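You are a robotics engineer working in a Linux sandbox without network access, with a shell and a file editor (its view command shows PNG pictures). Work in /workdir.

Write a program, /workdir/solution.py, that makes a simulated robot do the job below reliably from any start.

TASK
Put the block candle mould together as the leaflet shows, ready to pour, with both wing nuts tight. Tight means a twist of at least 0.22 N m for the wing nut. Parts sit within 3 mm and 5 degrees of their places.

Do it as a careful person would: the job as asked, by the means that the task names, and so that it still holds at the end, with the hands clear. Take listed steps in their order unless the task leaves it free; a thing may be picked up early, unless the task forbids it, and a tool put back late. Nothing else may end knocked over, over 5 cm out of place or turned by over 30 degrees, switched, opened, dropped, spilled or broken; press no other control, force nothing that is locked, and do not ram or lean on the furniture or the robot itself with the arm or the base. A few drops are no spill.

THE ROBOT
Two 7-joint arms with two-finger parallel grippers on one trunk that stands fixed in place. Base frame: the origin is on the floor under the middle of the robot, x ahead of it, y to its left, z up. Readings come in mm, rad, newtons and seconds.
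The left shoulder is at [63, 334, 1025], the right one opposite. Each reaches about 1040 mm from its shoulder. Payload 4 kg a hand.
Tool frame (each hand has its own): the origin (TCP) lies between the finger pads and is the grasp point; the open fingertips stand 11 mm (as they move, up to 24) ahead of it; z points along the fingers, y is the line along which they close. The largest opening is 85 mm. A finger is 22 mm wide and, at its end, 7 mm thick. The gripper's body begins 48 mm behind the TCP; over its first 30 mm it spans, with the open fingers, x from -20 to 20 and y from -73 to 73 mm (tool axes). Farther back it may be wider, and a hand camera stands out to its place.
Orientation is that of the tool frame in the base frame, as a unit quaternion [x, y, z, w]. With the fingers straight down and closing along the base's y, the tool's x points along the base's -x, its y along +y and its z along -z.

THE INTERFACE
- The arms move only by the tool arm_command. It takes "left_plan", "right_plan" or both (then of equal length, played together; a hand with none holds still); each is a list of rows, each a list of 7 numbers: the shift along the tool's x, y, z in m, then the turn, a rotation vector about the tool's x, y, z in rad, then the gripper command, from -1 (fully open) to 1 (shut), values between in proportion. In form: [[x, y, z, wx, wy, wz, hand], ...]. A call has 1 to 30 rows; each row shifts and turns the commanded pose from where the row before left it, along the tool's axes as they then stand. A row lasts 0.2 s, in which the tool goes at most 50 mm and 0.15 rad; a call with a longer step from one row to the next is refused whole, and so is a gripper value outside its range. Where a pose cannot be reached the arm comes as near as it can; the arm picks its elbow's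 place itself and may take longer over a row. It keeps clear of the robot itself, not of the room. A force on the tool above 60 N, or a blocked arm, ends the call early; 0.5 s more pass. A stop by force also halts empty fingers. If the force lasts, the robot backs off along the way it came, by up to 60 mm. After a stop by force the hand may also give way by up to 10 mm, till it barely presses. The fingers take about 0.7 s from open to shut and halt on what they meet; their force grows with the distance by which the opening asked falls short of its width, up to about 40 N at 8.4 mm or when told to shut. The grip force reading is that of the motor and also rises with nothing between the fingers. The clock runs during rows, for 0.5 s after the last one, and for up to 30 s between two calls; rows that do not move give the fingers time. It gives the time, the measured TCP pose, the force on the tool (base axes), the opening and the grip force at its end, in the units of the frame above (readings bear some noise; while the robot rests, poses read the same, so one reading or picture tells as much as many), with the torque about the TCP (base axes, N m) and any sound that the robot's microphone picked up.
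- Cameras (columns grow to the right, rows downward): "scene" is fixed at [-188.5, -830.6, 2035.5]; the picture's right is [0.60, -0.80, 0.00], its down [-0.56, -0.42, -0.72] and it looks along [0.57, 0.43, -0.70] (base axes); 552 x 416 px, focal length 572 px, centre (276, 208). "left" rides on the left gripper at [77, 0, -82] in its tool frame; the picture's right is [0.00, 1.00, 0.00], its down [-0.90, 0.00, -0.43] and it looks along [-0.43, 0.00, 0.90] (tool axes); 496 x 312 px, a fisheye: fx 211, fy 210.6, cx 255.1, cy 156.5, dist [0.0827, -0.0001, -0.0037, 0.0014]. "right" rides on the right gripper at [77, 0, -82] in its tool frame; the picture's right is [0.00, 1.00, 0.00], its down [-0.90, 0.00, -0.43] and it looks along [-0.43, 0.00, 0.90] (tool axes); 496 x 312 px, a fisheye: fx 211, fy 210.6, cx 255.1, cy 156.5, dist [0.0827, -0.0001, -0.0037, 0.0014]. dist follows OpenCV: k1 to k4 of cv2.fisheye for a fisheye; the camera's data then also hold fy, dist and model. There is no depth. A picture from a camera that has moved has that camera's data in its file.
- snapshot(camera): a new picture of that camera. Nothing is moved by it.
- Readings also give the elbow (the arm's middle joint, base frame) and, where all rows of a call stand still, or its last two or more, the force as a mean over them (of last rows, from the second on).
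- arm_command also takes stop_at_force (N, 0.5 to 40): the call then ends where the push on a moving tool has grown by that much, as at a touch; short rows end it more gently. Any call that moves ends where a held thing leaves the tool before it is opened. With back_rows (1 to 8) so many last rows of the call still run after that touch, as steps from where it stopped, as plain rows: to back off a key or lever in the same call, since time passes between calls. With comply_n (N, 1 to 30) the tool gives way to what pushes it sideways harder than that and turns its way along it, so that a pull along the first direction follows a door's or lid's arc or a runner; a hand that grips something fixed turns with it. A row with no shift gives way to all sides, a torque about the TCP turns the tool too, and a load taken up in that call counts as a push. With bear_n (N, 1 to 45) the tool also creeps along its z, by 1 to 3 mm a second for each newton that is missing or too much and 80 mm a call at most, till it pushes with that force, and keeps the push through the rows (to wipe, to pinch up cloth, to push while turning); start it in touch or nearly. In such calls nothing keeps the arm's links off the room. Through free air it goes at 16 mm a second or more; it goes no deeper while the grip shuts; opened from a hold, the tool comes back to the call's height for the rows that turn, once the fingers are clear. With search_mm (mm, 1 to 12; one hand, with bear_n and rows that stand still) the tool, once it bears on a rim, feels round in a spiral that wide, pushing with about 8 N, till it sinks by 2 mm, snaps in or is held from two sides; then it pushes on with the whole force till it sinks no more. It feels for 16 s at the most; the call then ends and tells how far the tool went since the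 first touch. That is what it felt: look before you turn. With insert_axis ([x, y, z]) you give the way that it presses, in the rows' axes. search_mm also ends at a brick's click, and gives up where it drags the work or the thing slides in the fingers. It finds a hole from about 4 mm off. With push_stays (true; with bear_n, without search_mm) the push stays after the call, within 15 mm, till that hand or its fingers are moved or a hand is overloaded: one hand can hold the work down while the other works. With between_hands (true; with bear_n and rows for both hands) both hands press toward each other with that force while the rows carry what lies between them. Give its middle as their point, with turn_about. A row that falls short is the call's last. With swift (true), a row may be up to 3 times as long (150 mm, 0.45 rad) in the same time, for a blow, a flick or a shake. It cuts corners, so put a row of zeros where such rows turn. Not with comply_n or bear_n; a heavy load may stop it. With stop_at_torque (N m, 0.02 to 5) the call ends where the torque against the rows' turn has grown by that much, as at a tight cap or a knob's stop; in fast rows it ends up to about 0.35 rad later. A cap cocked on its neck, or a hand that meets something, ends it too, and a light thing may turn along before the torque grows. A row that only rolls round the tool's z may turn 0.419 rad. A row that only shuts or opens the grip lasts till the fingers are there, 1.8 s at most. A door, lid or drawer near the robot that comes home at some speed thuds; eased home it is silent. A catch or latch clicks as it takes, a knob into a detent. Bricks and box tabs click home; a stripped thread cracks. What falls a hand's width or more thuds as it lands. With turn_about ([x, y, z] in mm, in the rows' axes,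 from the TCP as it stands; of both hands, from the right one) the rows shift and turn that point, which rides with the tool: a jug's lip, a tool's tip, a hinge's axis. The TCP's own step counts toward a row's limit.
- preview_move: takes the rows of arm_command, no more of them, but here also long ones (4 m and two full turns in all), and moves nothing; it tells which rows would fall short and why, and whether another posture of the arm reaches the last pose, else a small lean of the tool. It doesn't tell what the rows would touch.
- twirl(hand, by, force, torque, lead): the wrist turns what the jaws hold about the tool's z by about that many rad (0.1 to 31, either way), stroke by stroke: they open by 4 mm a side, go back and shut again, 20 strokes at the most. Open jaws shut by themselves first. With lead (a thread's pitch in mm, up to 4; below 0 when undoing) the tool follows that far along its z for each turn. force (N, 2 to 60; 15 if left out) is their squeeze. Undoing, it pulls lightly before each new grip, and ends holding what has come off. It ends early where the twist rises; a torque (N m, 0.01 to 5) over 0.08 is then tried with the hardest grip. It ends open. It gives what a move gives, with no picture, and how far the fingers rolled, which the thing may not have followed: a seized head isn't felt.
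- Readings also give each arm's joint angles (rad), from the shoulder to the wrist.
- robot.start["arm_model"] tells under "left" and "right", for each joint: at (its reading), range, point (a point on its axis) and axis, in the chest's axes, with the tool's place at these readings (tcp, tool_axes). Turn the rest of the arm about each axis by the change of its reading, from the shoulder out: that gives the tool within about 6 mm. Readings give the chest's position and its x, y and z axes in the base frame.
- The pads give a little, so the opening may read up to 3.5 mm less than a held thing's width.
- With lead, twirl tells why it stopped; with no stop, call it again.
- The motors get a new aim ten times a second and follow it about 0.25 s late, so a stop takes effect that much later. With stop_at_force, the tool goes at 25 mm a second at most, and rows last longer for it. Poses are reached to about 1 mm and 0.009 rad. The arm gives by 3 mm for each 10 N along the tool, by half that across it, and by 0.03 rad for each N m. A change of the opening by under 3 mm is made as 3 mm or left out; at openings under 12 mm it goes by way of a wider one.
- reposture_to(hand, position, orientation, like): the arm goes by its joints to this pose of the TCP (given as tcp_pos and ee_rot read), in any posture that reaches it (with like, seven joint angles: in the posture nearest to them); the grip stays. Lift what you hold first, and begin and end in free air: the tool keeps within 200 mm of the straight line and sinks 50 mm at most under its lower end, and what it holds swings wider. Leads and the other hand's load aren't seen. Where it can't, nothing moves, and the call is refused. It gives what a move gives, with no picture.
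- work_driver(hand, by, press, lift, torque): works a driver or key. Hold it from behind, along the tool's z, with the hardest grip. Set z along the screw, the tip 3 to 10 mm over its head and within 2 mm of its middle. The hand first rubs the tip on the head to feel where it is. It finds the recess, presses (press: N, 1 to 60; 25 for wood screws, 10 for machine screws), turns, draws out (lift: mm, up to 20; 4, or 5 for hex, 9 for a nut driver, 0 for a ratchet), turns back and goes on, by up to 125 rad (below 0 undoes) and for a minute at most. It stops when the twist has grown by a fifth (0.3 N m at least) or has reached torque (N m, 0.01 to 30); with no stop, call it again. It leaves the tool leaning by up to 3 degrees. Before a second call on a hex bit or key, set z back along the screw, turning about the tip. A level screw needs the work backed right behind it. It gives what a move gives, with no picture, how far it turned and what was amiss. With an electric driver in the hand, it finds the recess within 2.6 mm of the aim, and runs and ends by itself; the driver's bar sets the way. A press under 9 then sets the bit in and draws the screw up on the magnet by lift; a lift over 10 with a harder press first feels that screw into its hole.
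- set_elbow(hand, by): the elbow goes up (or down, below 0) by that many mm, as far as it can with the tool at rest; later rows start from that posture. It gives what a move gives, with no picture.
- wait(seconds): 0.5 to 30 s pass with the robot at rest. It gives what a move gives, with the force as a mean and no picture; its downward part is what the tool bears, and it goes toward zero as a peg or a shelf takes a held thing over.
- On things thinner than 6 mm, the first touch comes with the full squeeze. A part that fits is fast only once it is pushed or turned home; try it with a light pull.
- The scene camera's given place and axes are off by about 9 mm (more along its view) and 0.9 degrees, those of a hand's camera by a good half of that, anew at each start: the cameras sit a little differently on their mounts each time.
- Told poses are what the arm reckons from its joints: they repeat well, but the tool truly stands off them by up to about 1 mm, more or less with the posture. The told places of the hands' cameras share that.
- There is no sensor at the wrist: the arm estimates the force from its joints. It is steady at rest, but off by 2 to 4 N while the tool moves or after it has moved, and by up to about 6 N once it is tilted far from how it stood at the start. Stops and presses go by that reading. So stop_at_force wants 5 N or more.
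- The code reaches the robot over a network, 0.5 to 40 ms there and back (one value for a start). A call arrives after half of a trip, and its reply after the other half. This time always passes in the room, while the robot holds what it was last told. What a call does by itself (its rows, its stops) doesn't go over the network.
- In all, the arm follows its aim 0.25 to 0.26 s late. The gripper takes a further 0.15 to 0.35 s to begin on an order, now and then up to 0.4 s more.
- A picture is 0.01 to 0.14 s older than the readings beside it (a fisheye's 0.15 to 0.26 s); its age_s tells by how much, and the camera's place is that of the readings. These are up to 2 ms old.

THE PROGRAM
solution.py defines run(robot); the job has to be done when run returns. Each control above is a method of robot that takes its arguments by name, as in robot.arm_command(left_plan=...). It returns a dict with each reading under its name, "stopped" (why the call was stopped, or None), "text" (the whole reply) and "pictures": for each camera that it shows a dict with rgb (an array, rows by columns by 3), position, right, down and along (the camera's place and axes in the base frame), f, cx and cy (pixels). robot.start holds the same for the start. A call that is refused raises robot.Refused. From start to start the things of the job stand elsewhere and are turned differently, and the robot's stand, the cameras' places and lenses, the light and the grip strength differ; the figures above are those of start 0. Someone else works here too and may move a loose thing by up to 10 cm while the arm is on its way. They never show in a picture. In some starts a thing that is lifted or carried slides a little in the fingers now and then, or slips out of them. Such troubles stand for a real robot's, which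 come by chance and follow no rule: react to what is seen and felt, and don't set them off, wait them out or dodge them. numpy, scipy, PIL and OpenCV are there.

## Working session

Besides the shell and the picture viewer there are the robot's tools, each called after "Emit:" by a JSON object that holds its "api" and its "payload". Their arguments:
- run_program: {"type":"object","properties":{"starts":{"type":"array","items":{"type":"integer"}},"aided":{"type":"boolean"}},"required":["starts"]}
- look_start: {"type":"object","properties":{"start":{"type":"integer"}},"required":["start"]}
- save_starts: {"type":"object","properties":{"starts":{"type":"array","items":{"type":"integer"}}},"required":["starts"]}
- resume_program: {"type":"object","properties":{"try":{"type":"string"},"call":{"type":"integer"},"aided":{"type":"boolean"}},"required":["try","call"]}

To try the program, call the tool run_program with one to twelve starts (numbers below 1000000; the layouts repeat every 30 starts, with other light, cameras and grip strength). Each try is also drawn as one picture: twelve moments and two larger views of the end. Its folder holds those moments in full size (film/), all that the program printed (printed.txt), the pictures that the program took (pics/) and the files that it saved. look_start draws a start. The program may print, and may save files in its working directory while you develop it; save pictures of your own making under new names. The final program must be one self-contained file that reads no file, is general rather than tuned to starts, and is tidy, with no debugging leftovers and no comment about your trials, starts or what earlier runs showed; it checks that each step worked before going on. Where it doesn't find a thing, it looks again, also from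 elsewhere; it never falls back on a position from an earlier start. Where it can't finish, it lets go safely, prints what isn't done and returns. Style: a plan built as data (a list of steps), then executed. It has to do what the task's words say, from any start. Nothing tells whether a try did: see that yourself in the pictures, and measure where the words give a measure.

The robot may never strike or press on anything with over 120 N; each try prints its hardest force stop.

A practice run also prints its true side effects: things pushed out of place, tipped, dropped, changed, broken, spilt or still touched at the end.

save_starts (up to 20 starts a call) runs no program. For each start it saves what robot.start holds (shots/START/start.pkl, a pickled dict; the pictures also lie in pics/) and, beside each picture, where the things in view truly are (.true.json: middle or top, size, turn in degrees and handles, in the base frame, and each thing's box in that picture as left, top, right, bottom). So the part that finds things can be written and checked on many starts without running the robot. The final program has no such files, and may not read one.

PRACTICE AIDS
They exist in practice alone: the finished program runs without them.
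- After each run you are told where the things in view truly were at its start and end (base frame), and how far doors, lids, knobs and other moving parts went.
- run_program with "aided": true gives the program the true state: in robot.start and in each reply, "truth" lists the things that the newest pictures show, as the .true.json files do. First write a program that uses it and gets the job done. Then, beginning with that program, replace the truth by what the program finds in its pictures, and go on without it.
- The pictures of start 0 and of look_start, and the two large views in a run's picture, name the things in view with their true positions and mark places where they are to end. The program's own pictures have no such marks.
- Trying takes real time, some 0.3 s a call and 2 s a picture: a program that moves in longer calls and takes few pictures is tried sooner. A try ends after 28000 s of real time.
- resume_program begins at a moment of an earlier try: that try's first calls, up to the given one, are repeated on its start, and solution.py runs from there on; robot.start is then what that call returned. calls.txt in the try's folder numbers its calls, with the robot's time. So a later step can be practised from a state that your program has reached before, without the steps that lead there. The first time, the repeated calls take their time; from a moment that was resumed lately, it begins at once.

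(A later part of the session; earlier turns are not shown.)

```bash
cd /workdir && cat src/f_job.py
```

```text
# --------------------------------------------------------------------------- job

WORKSPACE = (490, 870, -640, 310)
NUT_REACH = 634.0    # level distance from the shoulder up to which an upright hand can turn a nut
NUT_TORQUE = 0.45    # N m
SEATED = 4.0         # as the pictures show it, no corner of a seated part is farther than this from its place
ATTEMPTS = 5
FEEL = np.array([(0, 0)] + [(radius * np.cos(angle), radius * np.sin(angle))
                            for radius, count in ((1, 6), (2, 10)) for angle in np.arange(count) * 2 * np.pi / count])


def around(point, radius=140):
    return point[0] - radius, point[0] + radius, point[1] - radius, point[1] + radius


class Job:
    """What is known of the parts, and the things that the right hand does with them."""

    def __init__(self, robot):
        self.arm, self.left_arm = Arm(robot, "right"), Arm(robot, "left")
        self.vision = Vision(kit())
        self.base = self.vision.parts[0]
        self.filled = []                       # places that are taken
        self.origin = None                     # where the held part came from

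    # ---- moving

    def load(self):
        return next((part for part in self.vision.parts if part.held), None)

    def body(self):
        """Points on the hand and on what it holds, in the tool frame."""
        part = self.load()
        carried = [apply(part.pose, skin(part.shape.solids, 8))] if part else []
        return np.vstack([hand_points(self.arm.opening), *carried])

    def way_up(self, tool):
        tops = [apply(part.pose, part.shape.solids[:, 1])[:, 2].max() for part in self.vision.standing() if part.grips]
        return ascent(tool, self.body(), max([CRUISE] + [top - TABLE + 15 for top in tops]))

    def rise(self):
        self.arm.move(*self.way_up(self.arm.tool)[1:])

    def travel(self, goal):
        """Go up, and across to the cruising height over a pose."""
        up, top = self.way_up(self.arm.tool), self.way_up(goal)[-1]
        self.arm.move(*up[1:], *(self.way_up(pose)[-1] for pose in crossing(up[-1], top)), stride=45, turn=8.5)
        if offset(self.arm.tool, top) > 5 or np.linalg.norm(difference(self.arm.tool, top)[3:]) > 3:
            self.arm.reposture(top)

    def descend(self, goal):
        """Come down to a pose, and tell whether the way was free."""
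        way = [pose for pose in self.way_up(goal)[:0:-1] if pose[2, 3] < self.arm.tool[2, 3] + 1]
        return not self.arm.move(*way, goal, stride=12, stop_at_force=10)

    # ---- looking

    def view_at(self, point, yaw=0, back=40, height=245, lean=25):
        """A picture from some way back of a point, with the hand facing it in the direction yaw."""
        goal = frame(*point[:2], TABLE + height, yaw) @ frame(-back) @ pointing(0, lean)
        goal[0, 3] = min(goal[0, 3], 700)
        self.travel(goal)
        return self.arm.look()

    def overview(self):
        return [self.view_at((600, y)) for y in (-510, -350, -190, -30, 130)]

    def side_views(self, point):
        return [self.view_at(point, bearing(frame(*point)) + yaw, 130, 165, 45) for yaw in (55, -55)]

    def sweeps(self, part):
        """Sets of views, each with the area that it shows, from near where a part was to all over the table."""
        if part.pose is not None:
            point = apply(part.pose, [part.shape.middle])[0]
            yield [self.view_at(point, bearing(part.pose) + yaw, back)
                   for yaw, back in ((-45, 120), (0, 60), (45, 120))], around(point, 170)
        yield self.overview(), WORKSPACE
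        yield [self.view_at((640, y), height=215, lean=35) for y in range(200, -600, -130)], WORKSPACE

    def locate(self, part, views=()):
        """Find a part in some views; failing that, search for it in others, in whatever stance it is."""
        vision = self.vision
        if views and vision.find(part, views, WORKSPACE if part.pose is None else around(part.pose[:2, 3])):
            return
        self.arm.grip(OPEN)
        for views, area in self.sweeps(part):
            if (part.pose is None or not part.slides) and vision.find(part, views, area):
                return
            for spot in Search(vision, part, views).spots(area, 3) if part.slides else ():
                if Search(vision, part, [*self.side_views(spot), self.view_at(spot, height=190)]).find(around(spot, 45)):
                    return
        raise Trouble(f"the {part.name} can't be found")

    def update(self, target, view):
        """Check a part and those round it in a view, and tell whether any of them has been moved."""
        vision, before = self.vision, {part: part.pose for part in self.vision.standing()}
        for part in before:
            near = part is not target and np.hypot(*(part.pose - target.pose)[:2, 3]) < 200
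            if near and vision.in_sight(view, part, part.pose, part.shape.inside).mean() > 0.6:
                if not vision.refined(part, [view], part.pose)[1]:
                    vision.find(part, [view], around(part.pose[:2, 3]))
        self.locate(target, [view])
        return any(part.shape.shift(part.pose, pose) > 7 for part, pose in before.items())

    def calibrate(self, wide):
        """Look at the base from all round to learn how the camera sits on the hand; tell whether that worked."""
        close = [self.view_at(self.base.pose[:2, 3], *where) for where in (
            (70, 10, 180, 15), (35, 30, 185, 40), (0, 0, 220, 25), (-35, 30, 185, 40), (-70, 10, 180, 15))]
        return self.vision.calibrate(self.base, close, wide)

    def survey(self):
        """Find the base, allowing for a camera that sits too far in or out, and then the other parts."""
        vision, base = self.vision, self.base
        for wide, area, depth in ((*sweep, depth) for sweep in self.sweeps(base) for depth in (0, -10, 10)):
            vision.mount, base.pose = CAMERA @ frame(z=depth), None
            if vision.find(base, wide, area) and self.calibrate(wide):
                break
        else:
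            raise Trouble("the base can't be found")
        for part in vision.parts[1:]:
            try:
                self.locate(part, wide)
            except Trouble:
                if part.grips:
                    raise

    def sight_load(self, view, slides):
        """Measure how the held part lies in the fingers, allowing for some ways to slide; tell whether it fits."""
        vision, part = self.vision, self.load()
        pads, down = frame(z=fingertip(self.arm.width) - 8), -view.tool[2, :3] * (1, 0, 1)
        options = []
        for slide in slides:
            moves = twist([(*sunk * down, roll, pitch, 0)
                           for sunk, roll, pitch in product(slide.sinkings, slide.rolls, slide.pitches)])
            pose = vision.sweep(part, [view], part.pose, pads @ moves @ np.linalg.inv(pads) @ part.pose)
            pose = vision.fit(part, [view], pose, slide.play, pivot=np.linalg.inv(part.pose) @ pads)
            options.append((slide.credit * vision.support(part, [view], pose), pose))
        pose = max(options, key=lambda option: option[0])[1]
        if vision.match(part, [view], pose) > CONFIRMED:
            part.pose = pose
            return True
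        return False

    def sight_base(self, view):
        """Make the pose of the mould exact, and tell whether it was still in its place."""
        vision, base = self.vision, self.base
        pose = vision.fit(base, [view], vision.sweep(base, [view], base.pose, base.pose @ NUDGES),
                          (1.5, 1.5, 0, 0, 0, 1), prior=base.pose)
        if vision.match(base, [view], pose) > CONFIRMED:
            base.pose = pose
            return True
        self.locate(base, [view])
        return False

    # ---- taking and leaving

    def take(self, hold):
        """Close the fingers on a part; False if things have moved, so that it has to be planned anew."""
        part, grip, arm = hold.part, hold.grip, self.arm
        part.pose = part.pose @ frame(yaw=hold.turn)
        arm.grip(OPEN)
        self.travel(part.pose @ hold.tool)
        if self.update(part, arm.look()):
            return False
        self.travel(part.pose @ hold.tool)
        arm.grip(grip.width + grip.spare)
        if self.descend(within_reach(raised(part.pose @ hold.tool, 28))):
            view = arm.look()
            pose = self.vision.fit(part, [view], part.pose, (2, 2, 0, 0, 0, 2), pivot=part.middle(part.pose))
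            if self.vision.match(part, [view], pose) > CONFIRMED:
                part.pose, goal = pose, pose @ hold.tool
                arm.settle(raised(goal, 20), tolerance=0.6)
                arm.move(goal, stride=4, stop_at_force=8)
                if offset(arm.tool, goal) < 2.5:
                    arm.grip(max(grip.width - grip.squeeze, 0))
                    if abs(arm.width - grip.width) < 3.5:
                        return True
                    arm.grip(grip.width + grip.spare)
        self.rise()
        self.locate(part)
        return False

    def lift(self, hold):
        part = hold.part
        self.origin = part.pose
        part.pose, part.held, self.arm.loaded = np.linalg.inv(self.arm.tool) @ part.pose, True, True
        part.shape = part.gripped(hold.grip)

    def release(self, opening):
        part = self.load()
        part.pose, part.shape = self.arm.tool @ part.pose, part.free_shape
        part.held = self.arm.loaded = False
        self.arm.grip(opening)
        return part

    def set_down(self, pose, opening):
        """Lower the held part to a pose till it touches, and let go of it there."""
        goal = pose @ np.linalg.inv(self.load().pose)
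        self.travel(goal)
        if self.descend(raised(goal, 12)):
            self.arm.move(raised(goal, -2), stride=2, stop_at_force=6)
        self.release(opening).pose = pose
        self.rise()

    def let_go(self):
        """Put back what is still held and take the hand up; return the part that was last in it, if any."""
        part, opening = self.load(), max(self.arm.opening, self.arm.width + 12)
        if part and self.arm.loaded:
            self.set_down(self.origin, opening)
        elif part:
            self.release(opening).pose[2, 3] = TABLE
        elif self.arm.opening < self.arm.width - 3:
            self.arm.grip(opening)
        self.rise()
        return part

    def stances(self, part):
        """Groups of ways to leave a part on the table, from upright to as it lies."""
        yaws = [frame(yaw=heading(self.base.pose) + yaw) for yaw in (0, 90, 180, 270)]
        if part.stands:
            yield yaws
        for tip in (20, 90)[not part.stands:]:
            if tilt(part.pose) > tip + 45:
                yield [yaw @ twist([0, 0, 0, sign * tip, 0, 0]) for yaw, sign in product(yaws, (1, -1))]
        if tilt(part.pose) > 45:
            top = np.degrees(np.arctan2(part.pose[1, 2], part.pose[0, 2]))
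            yield [frame(yaw=yaw - top) @ part.pose for yaw in (150, 180, 210)]

    def free_poses(self, part, stances, count=40):
        """Poses in some stances on the free part of the table, the handiest first."""
        points, poses = skin(part.shape.solids, 8), []
        spots = sorted(product(range(545, 700, 30), range(-150, 200, 30)),
                       key=lambda spot: np.hypot(spot[0] - 580, spot[1] - self.base.pose[1, 3] - 180))
        for spot, stance in product(spots, stances):
            placed = apply(stance, points)
            pose = frame(*spot - placed[:, :2].mean(0), TABLE - placed[:, 2].min()) @ stance
            if len(poses) < count and self.vision.room(apply(pose, points), but=part) >= 20:
                poses.append(pose)
        return poses

    def make_room(self, parts, onward):
        """Move a part that can't go to the mould as it is to a free spot, in a stance that is nearer to that."""
        for part in parts:
            for stances in self.stances(part):
                poses = [pose for pose in self.free_poses(part, stances)
                         if tilt(pose) > 1 or onward([replace(part, pose=pose)])]
                hold = best_hold(self.vision, [part], np.eye(4), poses)
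                if hold:
                    if self.take(hold):
                        self.lift(hold)
                        self.set_down(hold.place, hold.grip.width + hold.grip.spare)
                        self.locate(part)
                    return
        raise Trouble(f"there is no room to take the {parts[0].name}")

    # ---- fitting

    def aim(self, hold, seat):
        """Bring the held part over its place, correcting the way by what the camera shows; tell whether that worked."""
        part = hold.part

        def hover():
            return self.base.pose @ hold.place @ frame(*seat.aside, seat.lead + 10) @ np.linalg.inv(part.pose)

        self.travel(hover())
        view = self.arm.look()
        if not (self.sight_load(view, part.slides) and self.sight_base(view)):
            return False
        self.travel(hover())
        if not self.descend(hover()):
            return False
        for _ in range(4):
            view = self.arm.look()
            if not (self.sight_load(view, part.slides[:1]) and self.sight_base(view)):
                return False
            error = difference(self.arm.tool, hover())
            if np.linalg.norm(error[:3]) < 2 and np.linalg.norm(error[3:]) < 1.5:
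                return True
            self.arm.settle(hover())
        return False

    def lower(self, hold, seat, spots):
        """Lower the held part into its place, trying some spots round it if it is stopped short."""
        arm, place, grasp = self.arm, self.base.pose @ hold.place, np.linalg.inv(hold.part.pose)
        goal, height = place @ grasp, seat.lead + 2
        if any(seat.aside):
            arm.move(place @ frame(*seat.aside, height) @ grasp, stride=4)
        for spot in spots:
            shifted = frame(*spot * seat.feel) @ goal
            arm.settle(raised(shifted, height))
            way = [raised(shifted, height - 15), goal] if seat.swings and height > 40 else [shifted]
            arm.move(*way[:-1], raised(way[-1], seat.short - 1.5), stride=2, stop_at_force=6)
            for wiggle in range(seat.wiggles + 1):
                if wiggle:
                    arm.wiggle()
                gap = (arm.tool - goal)[2, 3]
                if gap < seat.short + seat.snug:
                    return True
            height = gap + 3
            arm.move(raised(arm.tool, 3))
        return False

    def insert(self, hold, seat):
        """Put the held part in its place and let go of it; False if it doesn't go in and is still held."""
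        for count in (1, 7, 7, 17):
            aimed = self.aim(hold, seat)
            try:
                done = aimed and self.lower(hold, seat, FEEL[:1 if seat.wiggles else count])
            except Slipped:
                done = True      # it is left on its way in; the check that follows tells whether it sits
            if done:
                self.release(hold.grip.width + hold.grip.slack)
                return True
        return False

    def bring(self, parts, places, seat):
        """Take one of the parts to one of the places and leave it there; return the hold by which that went."""
        def onward(parts):
            ready = [part for part in parts if not (part.leans() and part.stands)]
            return best_hold(self.vision, ready, self.base.pose, places,
                             seat.lead - seat.short + 5, seat.short + seat.drops)

        for _ in range(3 * ATTEMPTS):
            with suppress(Slipped, Blocked):
                lost = self.let_go()
                if lost:
                    self.locate(lost)
                hold = onward(parts)
                if hold is None:
                    self.arm.grip(OPEN)
                    if not any([self.update(part, self.view_at(part.pose[:2, 3])) for part in parts]):
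                        self.make_room(parts, onward)
                elif self.take(hold):
                    self.lift(hold)
                    if self.insert(hold, seat):
                        return hold
        raise Trouble(f"the {parts[0].name} can't be brought to its place")

    def gap(self, hold, seat):
        """Look at a part that has been left on the mould, and tell how far any of it is from its place."""
        vision, base, part = self.vision, self.base, hold.part
        part.pose = base.pose @ hold.place
        self.rise()
        self.arm.grip(OPEN)
        views = self.side_views(part.pose[:2, 3])
        base.pose = vision.fit(base, views, base.pose, (1.5, 1.5, 0, 0, 0, 1))
        place = base.pose @ hold.place
        spins = range(-90, 90, 4) if seat.period < part.shape.period else [0]
        poses = place @ twist([(0, 0, z, 0, 0, spin) for z, spin in product(np.arange(0, 20, 0.5), spins)])
        pose = vision.sweep(part, views, place, poses)
        part.pose = vision.fit(part, views, pose, (1, 1, 1, 1, 1, 2), pivot=part.middle(pose))
        if seat.period == ROUND:
            place = place @ frame(yaw=heading(part.pose) - heading(place))
        return part.shape.shift(part.pose, place) if vision.match(part, views, part.pose) > CONFIRMED else np.inf

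    def seated(self, hold, seat):
        """Take a part that has been left on the mould the rest of its way, and tell whether it then sits."""
        finished = seat.finish is None
        for _ in range(ATTEMPTS):
            with suppress(Slipped, Blocked):
                self.let_go()
                gap = self.gap(hold, seat)
                if finished or gap == np.inf:
                    return gap < SEATED
                finished = seat.finish(self, hold)
        return False

    def put(self, name, seat):
        """Put a part of this name in a free place of its seat, and from then on treat it as a piece of the mould."""
        parts = [part for part in self.vision.parts if part.name == name]
        free = [place for place in seat.places if not any(np.allclose(place, taken) for taken in self.filled)]
        for _ in range(ATTEMPTS):
            hold = self.bring(parts, [place @ frame(yaw=turn) for place in free for turn in turns(seat.period)], seat)
            if self.seated(hold, seat):
                part, place = hold.part, hold.place
                self.filled.append(min(free, key=lambda option: np.abs(option - place).sum()))
                if seat.period == ROUND:
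                    place = place @ frame(yaw=heading(part.pose) - heading(self.base.pose @ place))
                self.base.shape = self.base.shape.joined(part.shape, place, seat.landmark)
                self.vision.parts.remove(part)
                return
            self.locate(hold.part)
        raise Trouble(f"the {name} doesn't stay in its place")

    def press(self, goal, opening):
        """Push down with the fingertips till the tool is at a pose, and tell whether it got there."""
        arm = self.arm
        arm.grip(opening)
        self.travel(goal)
        if self.descend(raised(goal, 18)):
            arm.settle(raised(goal, 18))
            for depth in (3, 4, 6, 8, 10, 12):
                if arm.move(raised(goal, -depth), stride=2, stop_at_force=40) or (arm.tool - goal)[2, 3] < 0:
                    break
        gap = (arm.tool - goal)[2, 3]
        arm.move(raised(arm.tool, 10), stride=3)
        self.rise()
        return -4 < gap < 1.8

    def press_seal(self, hold):
        """Push the seal home with a fingertip on each of two opposite corners, so that it stays level."""
        place, pusher = self.base.pose @ hold.place, Grip(64, 12, 13, (0,), (50, 130, 230, 310))
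        best = min((Hold(hold.part, pusher, 0, pusher.tool(yaw, 0)) for yaw in pusher.yaws),
                   key=lambda option: awkwardness(place @ option.tool) + cramp(self.vision, option, place, 0, 0))
        return self.press(place @ best.tool, pusher.width)

    def press_half(self, hold):
        """Push a half home with shut fingers on the wall by which it was held."""
        return self.press(raised(self.base.pose @ hold.place @ hold.tool, hold.grip.top - hold.grip.low), 0)

    def tighten(self, hold):
        """Run a nut down its stud by half turns of the upright hand, and tell whether it has got tight."""
        arm, nut, place = self.arm, hold.part, self.base.pose @ hold.place
        hub = frame(*place[:3, 3]) @ Grip(14, 2, 10, ()).tool(0, 0)
        last = bearing(hub) - 90
        yaw = last + 10 + (heading(nut.pose) - last - 10) % 180
        height, stops = np.clip((nut.pose - place)[2, 3], 0, 6), 0

        def at(yaw, height):
            return frame(*hub[:2, 3], hub[2, 3] + height) @ pointing(yaw, 0)

        arm.grip(44)
        self.travel(at(yaw, height))
        if not self.descend(at(yaw, height + 16)):
            return False
        arm.settle(at(yaw, height + 16))
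        arm.move(at(yaw, height), stride=4, stop_at_force=8)
        for _ in range(24):
            arm.settle(at(yaw, height), tolerance=0.6)
            arm.grip(0)
            if abs(arm.width - 14) > 3:
                return False
            turn = yaw - last
            count = int(turn / (11 if height < 1.6 else 22)) + 1
            stopped = arm.play([[0, 0, turn / 360 / count, 0, 0, turn / count]] * count, stop_at_torque=NUT_TORQUE)
            reached = last + (tool_yaw(arm.tool) - last + 45) % 360 - 45
            height, stops = max(height - (yaw - reached) / 360, 0), (stops + 1) * stopped
            arm.grip(44)
            if stops == 2:
                return True
            yaw = reached + 180 * (reached < last + 40)
            arm.play([[0, 0, 0, 0, 0, (reached - yaw) / 8]] * 8)
        return False

    def draw_near(self):
        """Slide the base nearer by a rod if that is too far away to turn a nut on."""
        base = self.base
        for _ in range(2 * ATTEMPTS):
            rods = {x: (base.pose @ (x, 0, 0, 1))[:2] - SHOULDER[:2] for x in (-ROD, ROD)}
            x, way = max(rods.items(), key=lambda rod: np.hypot(*rod[1]))
            excess = np.hypot(*way) - NUT_REACH
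            if excess < 0:
                return
            options = [replace(hold, cost=hold.cost + cramp(self.vision, hold, base.pose, hold.grip.spare, 0))
                       for hold in holds(base) if hold.grip.at[0] == x and not hold.turn]
            hold = min(options, key=lambda option: option.cost, default=None)
            if hold is None or hold.cost == np.inf:
                break
            with suppress(Slipped, Blocked):
                if self.take(hold):
                    pull = frame(*-way * min(excess + 3, 25) / np.hypot(*way))
                    self.arm.move(pull @ self.arm.tool, stride=3, stop_at_force=35)
            self.let_go()
            self.locate(base)
        raise Trouble("the base stands too far away")

    def get_ready(self):
        self.left_arm.unfold(330, 400)
        self.arm.unfold(450, -330)

    def withdraw(self):
        self.let_go()
        self.travel(frame(450, -330, TABLE + 300) @ pointing(0, 0))


# -------------------------------------------------------------------------- plan

SEAL = Seat((frame(z=16),), lead=17, short=17.5, finish=Job.press_seal, landmark=True)
HALF = Seat((frame(z=20), frame(z=20, yaw=180)), lead=12, period=360, aside=(4, 0), snug=6, feel=0.9,
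            finish=Job.press_half)
WIDE_BAND = Seat((frame(z=48),), lead=34, snug=10, landmark=True)
NARROW_BAND = Seat((frame(z=82),), lead=28, snug=10, landmark=True)
BRIDGE = Seat((frame(z=110),), lead=23, period=360, snug=2.5, wiggles=4)
NUT = Seat((frame(-ROD, z=120), frame(ROD, z=120)), lead=13, period=ROUND, short=6, snug=5.5, feel=0.8,
           finish=Job.tighten)
PIN = Seat((frame(z=23),), lead=97, period=ROUND, aside=(0, 5), snug=8, drops=7, feel=1.5, swings=True)
FUNNEL = Seat((frame(POUR, z=106),), lead=14, period=ROUND, snug=10, feel=2)

PLAN = [
    ("unfold the arms", Job.get_ready),
    ("find the parts", Job.survey),
    ("put the seal over the boss", Job.put, "seal", SEAL),
    ("stand the first half in the seal", Job.put, "half", HALF),
    ("stand the second half in the seal", Job.put, "half", HALF),
    ("slide the wide band on", Job.put, "wide band", WIDE_BAND),
    ("slide the narrow band on", Job.put, "narrow band", NARROW_BAND),
    ("have the studs within reach", Job.draw_near),
    ("lay the bridge on the studs", Job.put, "bridge", BRIDGE),
    ("screw the first wing nut tight", Job.put, "nut", NUT),
    ("screw the second wing nut tight", Job.put, "nut", NUT),
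    ("push the wick pin in", Job.put, "pin", PIN),
    ("set the funnel in", Job.put, "funnel", FUNNEL),
]


def run(robot):
    job = Job(robot)
    for index, (_, action, *arguments) in enumerate(PLAN):
        try:
            action(job, *arguments)
        except (Trouble, robot.Refused) as trouble:
            print(f"Stopped, as {trouble}. Not done:", "; ".join(step[0] for step in PLAN[index:]))
            break
    else:
        print("The mould is ready to pour.")
    try:
        job.withdraw()
    except (Trouble, robot.Refused) as trouble:
        print(f"The hand is not clear, as {trouble}.")
```

```bash
cd /workdir && cat dev/footer.py build.sh lg2.sh dev/ed.py dev/sv.py dev/off.py
```

```text
# ------------------------------------------------------------------ development only
import pickle, time, traceback, os
np.set_printoptions(suppress=True, precision=2, linewidth=250)
_L = open('log.txt', 'a'); _N = [0]; _J = [None]; _depth = [0]; _calls = [0]; _last = [{}]
def log(*a): print('  ' * _depth[0], *a, file=_L, flush=True)
def six(p): return np.r_[p[:3, 3], heading(p), tilt(p)]
def _wrap(cls, name, post=None):
    f = getattr(cls, name)
    def g(self, *a, **k):
        log(f'>{name}', *[x if isinstance(x, str) else x.name if isinstance(x, Part) else
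            f'{x.part.name} w{x.grip.width} at{x.grip.at} lean{180 - tilt(x.tool):.0f} c{x.cost:.1f}' if isinstance(x, Hold) else '' for x in a], f'[call {_calls[0]} t{_last[0].get("clock")}]')
        _depth[0] += 1
        try:
            r = f(self, *a, **k)
            if post: post(self, r, *a)
            elif isinstance(r, (bool, np.bool_)): log('=', r)
            return r
        except Exception as e:
            log('!!', type(e).__name__, e); raise
        finally: _depth[0] -= 1
    setattr(cls, name, g)
def true_near(name, pose):
    key = {'wide band': 'wide', 'narrow band': 'narrow'}.get(name, name)
    c = [t for t in _last[0].get('truth_', []) if key in t['name'] and 'yaw' in t]
    if not c: return ''
    t = min(c, key=lambda t: np.hypot(*(np.array(t['centre'][:2]) - (pose @ frame(14.25 * (name == 'half')))[:2, 3])))
    p = frame(*t['centre'][:2], t['foot_top_z'][0], t['yaw']) @ frame(-14.25 * (name == 'half'))
    return f'TRUE {six(p)[:4]} tilt {t["tilt"]}'
def _load(self, r, view, *a):
    p = self.load(); w = view.tool @ p.pose
    log('load', r, six(w), 'm%.2f' % self.vision.match(p, [view], p.pose), 'inhand', difference(np.eye(4), np.linalg.inv(p.pose))[:3], true_near(p.name, w))
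_wrap(Job, 'sight_load', _load)
_wrap(Job, 'sight_base', lambda s, r, v: log('base', r, six(s.base.pose), 'm%.2f' % s.vision.match(s.base, [v], s.base.pose), true_near('base', s.base.pose)))
_wrap(Job, 'gap', lambda s, r, h, seat: log('gap %.1f' % r, difference(s.base.pose @ h.place, h.part.pose), six(h.part.pose), 'm%.2f' % _stat[0], true_near(h.part.name, h.part.pose)))
_stat = [0]; _mt = Vision.match
def _ma(self, *a):
    _stat[0] = _mt(self, *a); return _stat[0]
Vision.match = _ma
_wrap(Job, 'locate', lambda s, r, p, *a: log('at', six(p.pose), true_near(p.name, p.pose)))
_wrap(Job, 'survey', lambda s, r: log('mount', difference(CAMERA, s.vision.mount)))
_wrap(Job, 'take', lambda s, r, h: log('=', r, six(h.part.pose), 'w', s.arm.width, true_near(h.part.name, h.part.pose)))
for _n in 'update set_down make_room aim lower insert put seated press press_seal press_half tighten draw_near withdraw'.split(): _wrap(Job, _n)
_lg = Job.let_go
def _letgo(self):
    if self.load(): log('>let_go', self.load().name, self.arm.loaded)
    return _lg(self)
Job.let_go = _letgo
_sf = Search.find
def _sfind(self, area):
    r = _sf(self, area); p = self.part
    log('search', p.name, r, 'm%.2f' % _stat[0], np.round([(area[0] + area[1]) / 2, (area[2] + area[3]) / 2]), *([apply(p.pose, [p.shape.middle])[0], 'tilt %.0f' % tilt(p.pose)] if r else []),
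        [(t['centre'], t['tilt']) for t in _last[0].get('truth_', []) if p.name.split()[0] in t['name'] and 'yaw' in t])
    return r
Search.find = _sfind
_wrap(Arm, 'reposture'); _wrap(Arm, 'wiggle', lambda s, r: log('z', s.tool[2, 3]))
_read, _play, _look, _match, _init = Arm.read, Arm.play, Arm.look, Vision.match, Job.__init__
def _rd(self, reply):
    _read(self, reply); t = _last[0].get('truth_', []); _last[0] = dict(reply, truth_=t)
Arm.read = _rd
def _pl(self, steps, **k):
    try: return _play(self, steps, **k)
    finally:
        d = _last[0]; sound = [l for l in d['text'].split('\n') if 'sound' in l or 'hear' in l]
        if k and (d['stopped'] or len(steps) < 0 or 'stop_at_torque' in k) or d['stopped'] or sound:
            log('play', k, np.round(self.tool[:3, 3], 1), 'yaw%.0f' % tool_yaw(self.tool), 'f', d['right_force'], 'T', self.torque, 'w', self.width, (d['stopped'] or '')[:40], sound, *(['SLIP', _J[0].load().name, 'moved', np.round((self.tool @ _J[0].load().pose - _J[0].origin)[:3, 3])] if _J[0] and _J[0].load() and 'left the' in (d['stopped'] or '') else []))
Arm.play = _pl
class _Robot:
    def __init__(s, r): s._r = r; s.start = r.start; s.Refused = r.Refused
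    def __getattr__(s, n):
        def f(**k):
            _calls[0] += 1; d = getattr(s._r, n)(**k)
            if n == 'snapshot': _last[0]['truth_'] = d.get('truth') or []; s.pic = d
            return d
        return f
def _lk(self):
    v = _look(self); j = _J[0]; d = self.robot.pic; _N[0] += 1
    pickle.dump(dict(pic=d['pictures']['right'], p=v.tool[:3, 3], R=v.tool[:3, :3], w=self.width, truth=d.get('truth'),
                     mount=j.vision.mount, parts=[(p.name, p.pose, p.held, {k: getattr(p.shape, k) for k in ('edges', 'solids')}) for p in j.vision.parts]),
                open(f'v{_N[0]:03d}.pkl', 'wb'))
    log(f'view {_N[0]} call {_calls[0]}', np.round(v.tool[:3, 3], 1), 'j', np.round(_last[0]['right_joint angles'], 1))
    return v
Arm.look = _lk
def _state(j):
    b = j.base.shape
    return dict(mount=j.vision.mount, parts=[(p.name, p.pose) for p in j.vision.parts], filled=j.filled, opening=j.arm.opening,
                shape=dict(edges=b.edges, solids=b.solids, inside=b.inside, outside=b.outside, contrast=b.contrast), paint=b.paint.__name__)
def _restore(j, d):
    K = kit(); parts = []
    for name, pose in d['parts']:
        p = [k for k in K if k.name == name][0]; K.remove(p); p.pose = None if pose is None else np.array(pose); parts.append(p)
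    j.vision.parts = parts; j.base = parts[0]; j.vision.mount = np.array(d['mount'])
    j.filled = [np.array(v) for v in d['filled']]; j.arm.opening = d['opening']
    if 'shape' in d: j.base.shape = replace(j.base.shape, paint=globals()[d['paint']], **{k: np.array(v) if k != 'contrast' else v for k, v in d['shape'].items()})
_RESUME = None; _EXP = None; _STOP = 99
def _in(self, robot):
    _init(self, robot); _J[0] = self
    if _RESUME: _restore(self, _RESUME); _calls[0] = _RESUME['call']
Job.__init__ = _in
def _step(i, f):
    def g(job, *a):
        if _RESUME and i < _RESUME['step'] or i >= _STOP: return
        pickle.dump(dict(_state(job), step=i, call=_calls[0]), open(f'state{i}.pkl', 'wb'))
        log(f'=== step {i} call {_calls[0]} t{_last[0].get("clock")}')
        if _EXP:
            _EXP(job); raise SystemExit
        f(job, *a)
    return g
PLAN0 = PLAN
PLAN = [(s[0], _step(i, getattr(Job, s[1].__name__)), *[replace(a, finish=getattr(Job, a.finish.__name__)) if isinstance(a, Seat) and a.finish else a for a in s[2:]]) for i, s in enumerate(PLAN)]
def tru(job, *names):
    job.arm.look()
    for t in _last[0].get('truth_', []):
        if any(n in t['name'] for n in names) and 'yaw' in t: log('TRUE', t['name'], t['centre'], t['yaw'], 'tilt', t['tilt'], t['foot_top_z'])
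    log('tool', np.round(job.arm.tool[:3, 3], 1), 'f', _last[0]['right_force'], 'w', job.arm.width)
_run = run
def run(robot):
    try: _run(_Robot(robot))
    except SystemExit: pass
    except Exception: log(traceback.format_exc()); print(traceback.format_exc()[-600:])
#!/bin/bash
# ./build.sh [debug [RUN STEP [experiment.py]]]   (env STOP=n: skip steps from n on)
cd /workdir; cat src/[a-y]_*.py > solution.py
[ "$1" = debug ] && cat dev/footer.py >> solution.py
[ -n "$2" ] && python3 dev/embed.py $2 $3 >> solution.py
[ -n "$4" ] && cat $4 >> solution.py
[ -n "$STOP" ] && echo "_STOP = $STOP" >> solution.py
python3 -m py_compile solution.py && wc -l solution.py
#!/bin/bash
# lg2.sh RUN STEP [skip] [lines]: compact log with view numbers folded
sed -n "/=== step ${2:-2} /,\$p" /workdir/runs/$1/log.txt | sed "s/  */ /g; s/ j \[.*//; s/\[ /[/g; s/\. / /g; s/\.\]/]/g; s/stopped in row//; s/(right hand): //; s/{'stop_at_force': /F/; s/{'stop_at_torque': /Q/; s/ \[\]\$//; s/ \[call [0-9]* t[0-9.]*\]//; s/the force//; s/ f \[[^]]*\] T [-0-9.]*//" | grep -v '>sight\|>update\|>insert\|^ base True\|^ play Q.*w 1[34].[0-9]$\|^ = \(True\|False\)$' | awk '/^ view/{v=v" v"$2; next}{print (v?v:"") $0; v=""}' | cut -c1-190 | tail -n +${3:-1} | head -${4:-80}
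"""tiny editor: edit(path); sub(a,b); between(a,b,new); edit(None) saves"""
path=None
def edit(p):
    global s,path
    if path: open(path,'w').write(s)
    path=p
    if p: s=open(p).read()
def sub(a,b):
    global s
    assert s.count(a)==1,(s.count(a),a);s=s.replace(a,b)
def between(a,b,new):
    global s
    i=s.index(a);j=s.index(b,i) if b else len(s);s=s[:i]+new+s[j:]
"""show saved views with overlays: sv.py run n1 n2 ... [-p names] [-f zoom] [-s w,h] [-raw]"""
import sys;sys.path.insert(0,'/workdir/dev')
from off import *
def scene(run,n):
    v=loadview(f'/workdir/runs/{run}/v{int(n):03d}.pkl');K=kit();parts=[]
    for name,pose,held,sh in v.d['parts']:
        p=[k for k in K if k.name==name][0];K.remove(p);p.pose,p.held=pose,held
        p.shape=replace(p.shape,edges=sh['edges'],solids=sh['solids']);parts.append(p)
    V=Vision(parts);V.mount=v.d['mount'];return V,v
if __name__=='__main__':
    a=sys.argv[1:];opt={}
    for k in ('-p','-f','-s','-c','-n'):
        if k in a: i=a.index(k);opt[k]=a[i+1];del a[i:i+2]
    raw='-raw' in a;a=[x for x in a if x!='-raw'];ims=[];run=a[0]
    for n in a[1:]:
        if '_' in n: run=n;continue
        V,v=scene(run,n);f=float(opt.get('-f',1));size=eval(opt.get('-s','496,312'))
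        items=[(p,p.pose) for nm in opt.get('-p','').split(',') if nm for p in V.parts if p.name.startswith(nm) and p.pose is not None]
        items.sort(key=lambda i:(not i[0].held,np.hypot(*(i[1]-v.tool)[:2,3])))
        c=eval(opt['-c']) if '-c' in opt else None
        if items and c is None:
            px=V.pixels(v,*items[0],items[0][0].shape.edges);c=(px.min(0)+px.max(0))/2
        ims.append(draw(V,v,[] if raw else items,f,size,c if c is not None else (248,156),f'{run[-6:]}:{n}'))
    cv2.imwrite('/workdir/view/a.png',grid(ims,int(opt.get('-n',max(1,int(1500//ims[0].shape[1]))))))
"""offline access to the program's modules"""
import glob,pickle,sys,types,numpy as np,cv2
np.set_printoptions(suppress=True,precision=2,linewidth=200)
code=''.join(open(f).read() for f in sorted(glob.glob('/workdir/src/[a-y]_*.py')))
S=types.ModuleType('sol');sys.modules['sol']=S;exec(compile(code,'sol','exec'),S.__dict__)
globals().update({k:v for k,v in S.__dict__.items() if not k.startswith('__')})
def loadview(f):
    d=pickle.load(open(f,'rb'));T=np.eye(4);T[:3,:3]=d['R'];T[:3,3]=d['p'];v=View(d['pic'],T,d['w']);v.truth=d.get('truth');v.name=f;v.d=d;return v
def gam(im,g=.75): return (255*(np.clip(im,0,255)/255.)**g).astype(np.uint8)
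def grid(ims,n):
    ims=list(ims)
    while len(ims)%n: ims.append(np.zeros_like(ims[0]))
    return np.vstack([np.hstack(ims[i:i+n]) for i in range(0,len(ims),n)])
def draw(V,v,items,f=4,size=(100,100),centre=None,txt=''):
    """items: (part,pose) pairs"""
    im=gam(cv2.resize(v.image[...,::-1],None,fx=f,fy=f,interpolation=cv2.INTER_CUBIC));c=None
    for k,(part,pose) in enumerate(items):
        P,n=V.visible_edges(v,part,pose);uv=v.project(apply(V.from_camera(v,part,pose),P))
        if c is None: a=v.project(apply(V.from_camera(v,part,pose),part.shape.edges[:,:3]));c=(a.min(0)+a.max(0))/2
        for p in uv: cv2.circle(im,tuple(np.int32(np.round(((p+.5)*f-.5)*16))),18,[(0,255,0),(0,0,255),(255,0,255),(255,255,0)][k%4],-1,cv2.LINE_AA,4)
    if centre is not None: c=centre
    x=int(np.clip(c[0]-size[0]/2,0,496-size[0]));y=int(np.clip(c[1]-size[1]/2,0,312-size[1]))
    im=im[int(y*f):int(y*f)+int(size[1]*f),int(x*f):int(x*f)+int(size[0]*f)].copy();cv2.putText(im,txt,(4,16),0,.5,(0,255,255),1,cv2.LINE_AA);return im

def tpose(t):
    n=t['name'];P=frame(t['centre'][0],t['centre'][1],t['foot_top_z'][0],t['yaw'])
    if 'half' in n: P=P@frame(-14.25)
    if 'leaflet' in n: P=P@frame(0,-96)
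    return P
def truths(views):
    T={}
    for v in views:
        for t in v.truth:
            if 'yaw' not in t: continue
            L=T.setdefault(t['name'],[])
            if not any(np.hypot(*(np.array(t['centre'][:2])-u['centre'][:2]))<15 for u in L): L.append(t)
    return T
def err(part,pose,T,name):
    ds=[difference(tpose(t),pose) for t in T[name]];d=min(ds,key=lambda d:np.hypot(*d[:2]))
    if part.shape.period: 
        t=T[name][int(np.argmin([np.hypot(*d[:2]) for d in ds]))];a=wrapped(heading(pose)-t['yaw'],part.shape.period)
    else: a=0
    return np.r_[d[:3],a]
```

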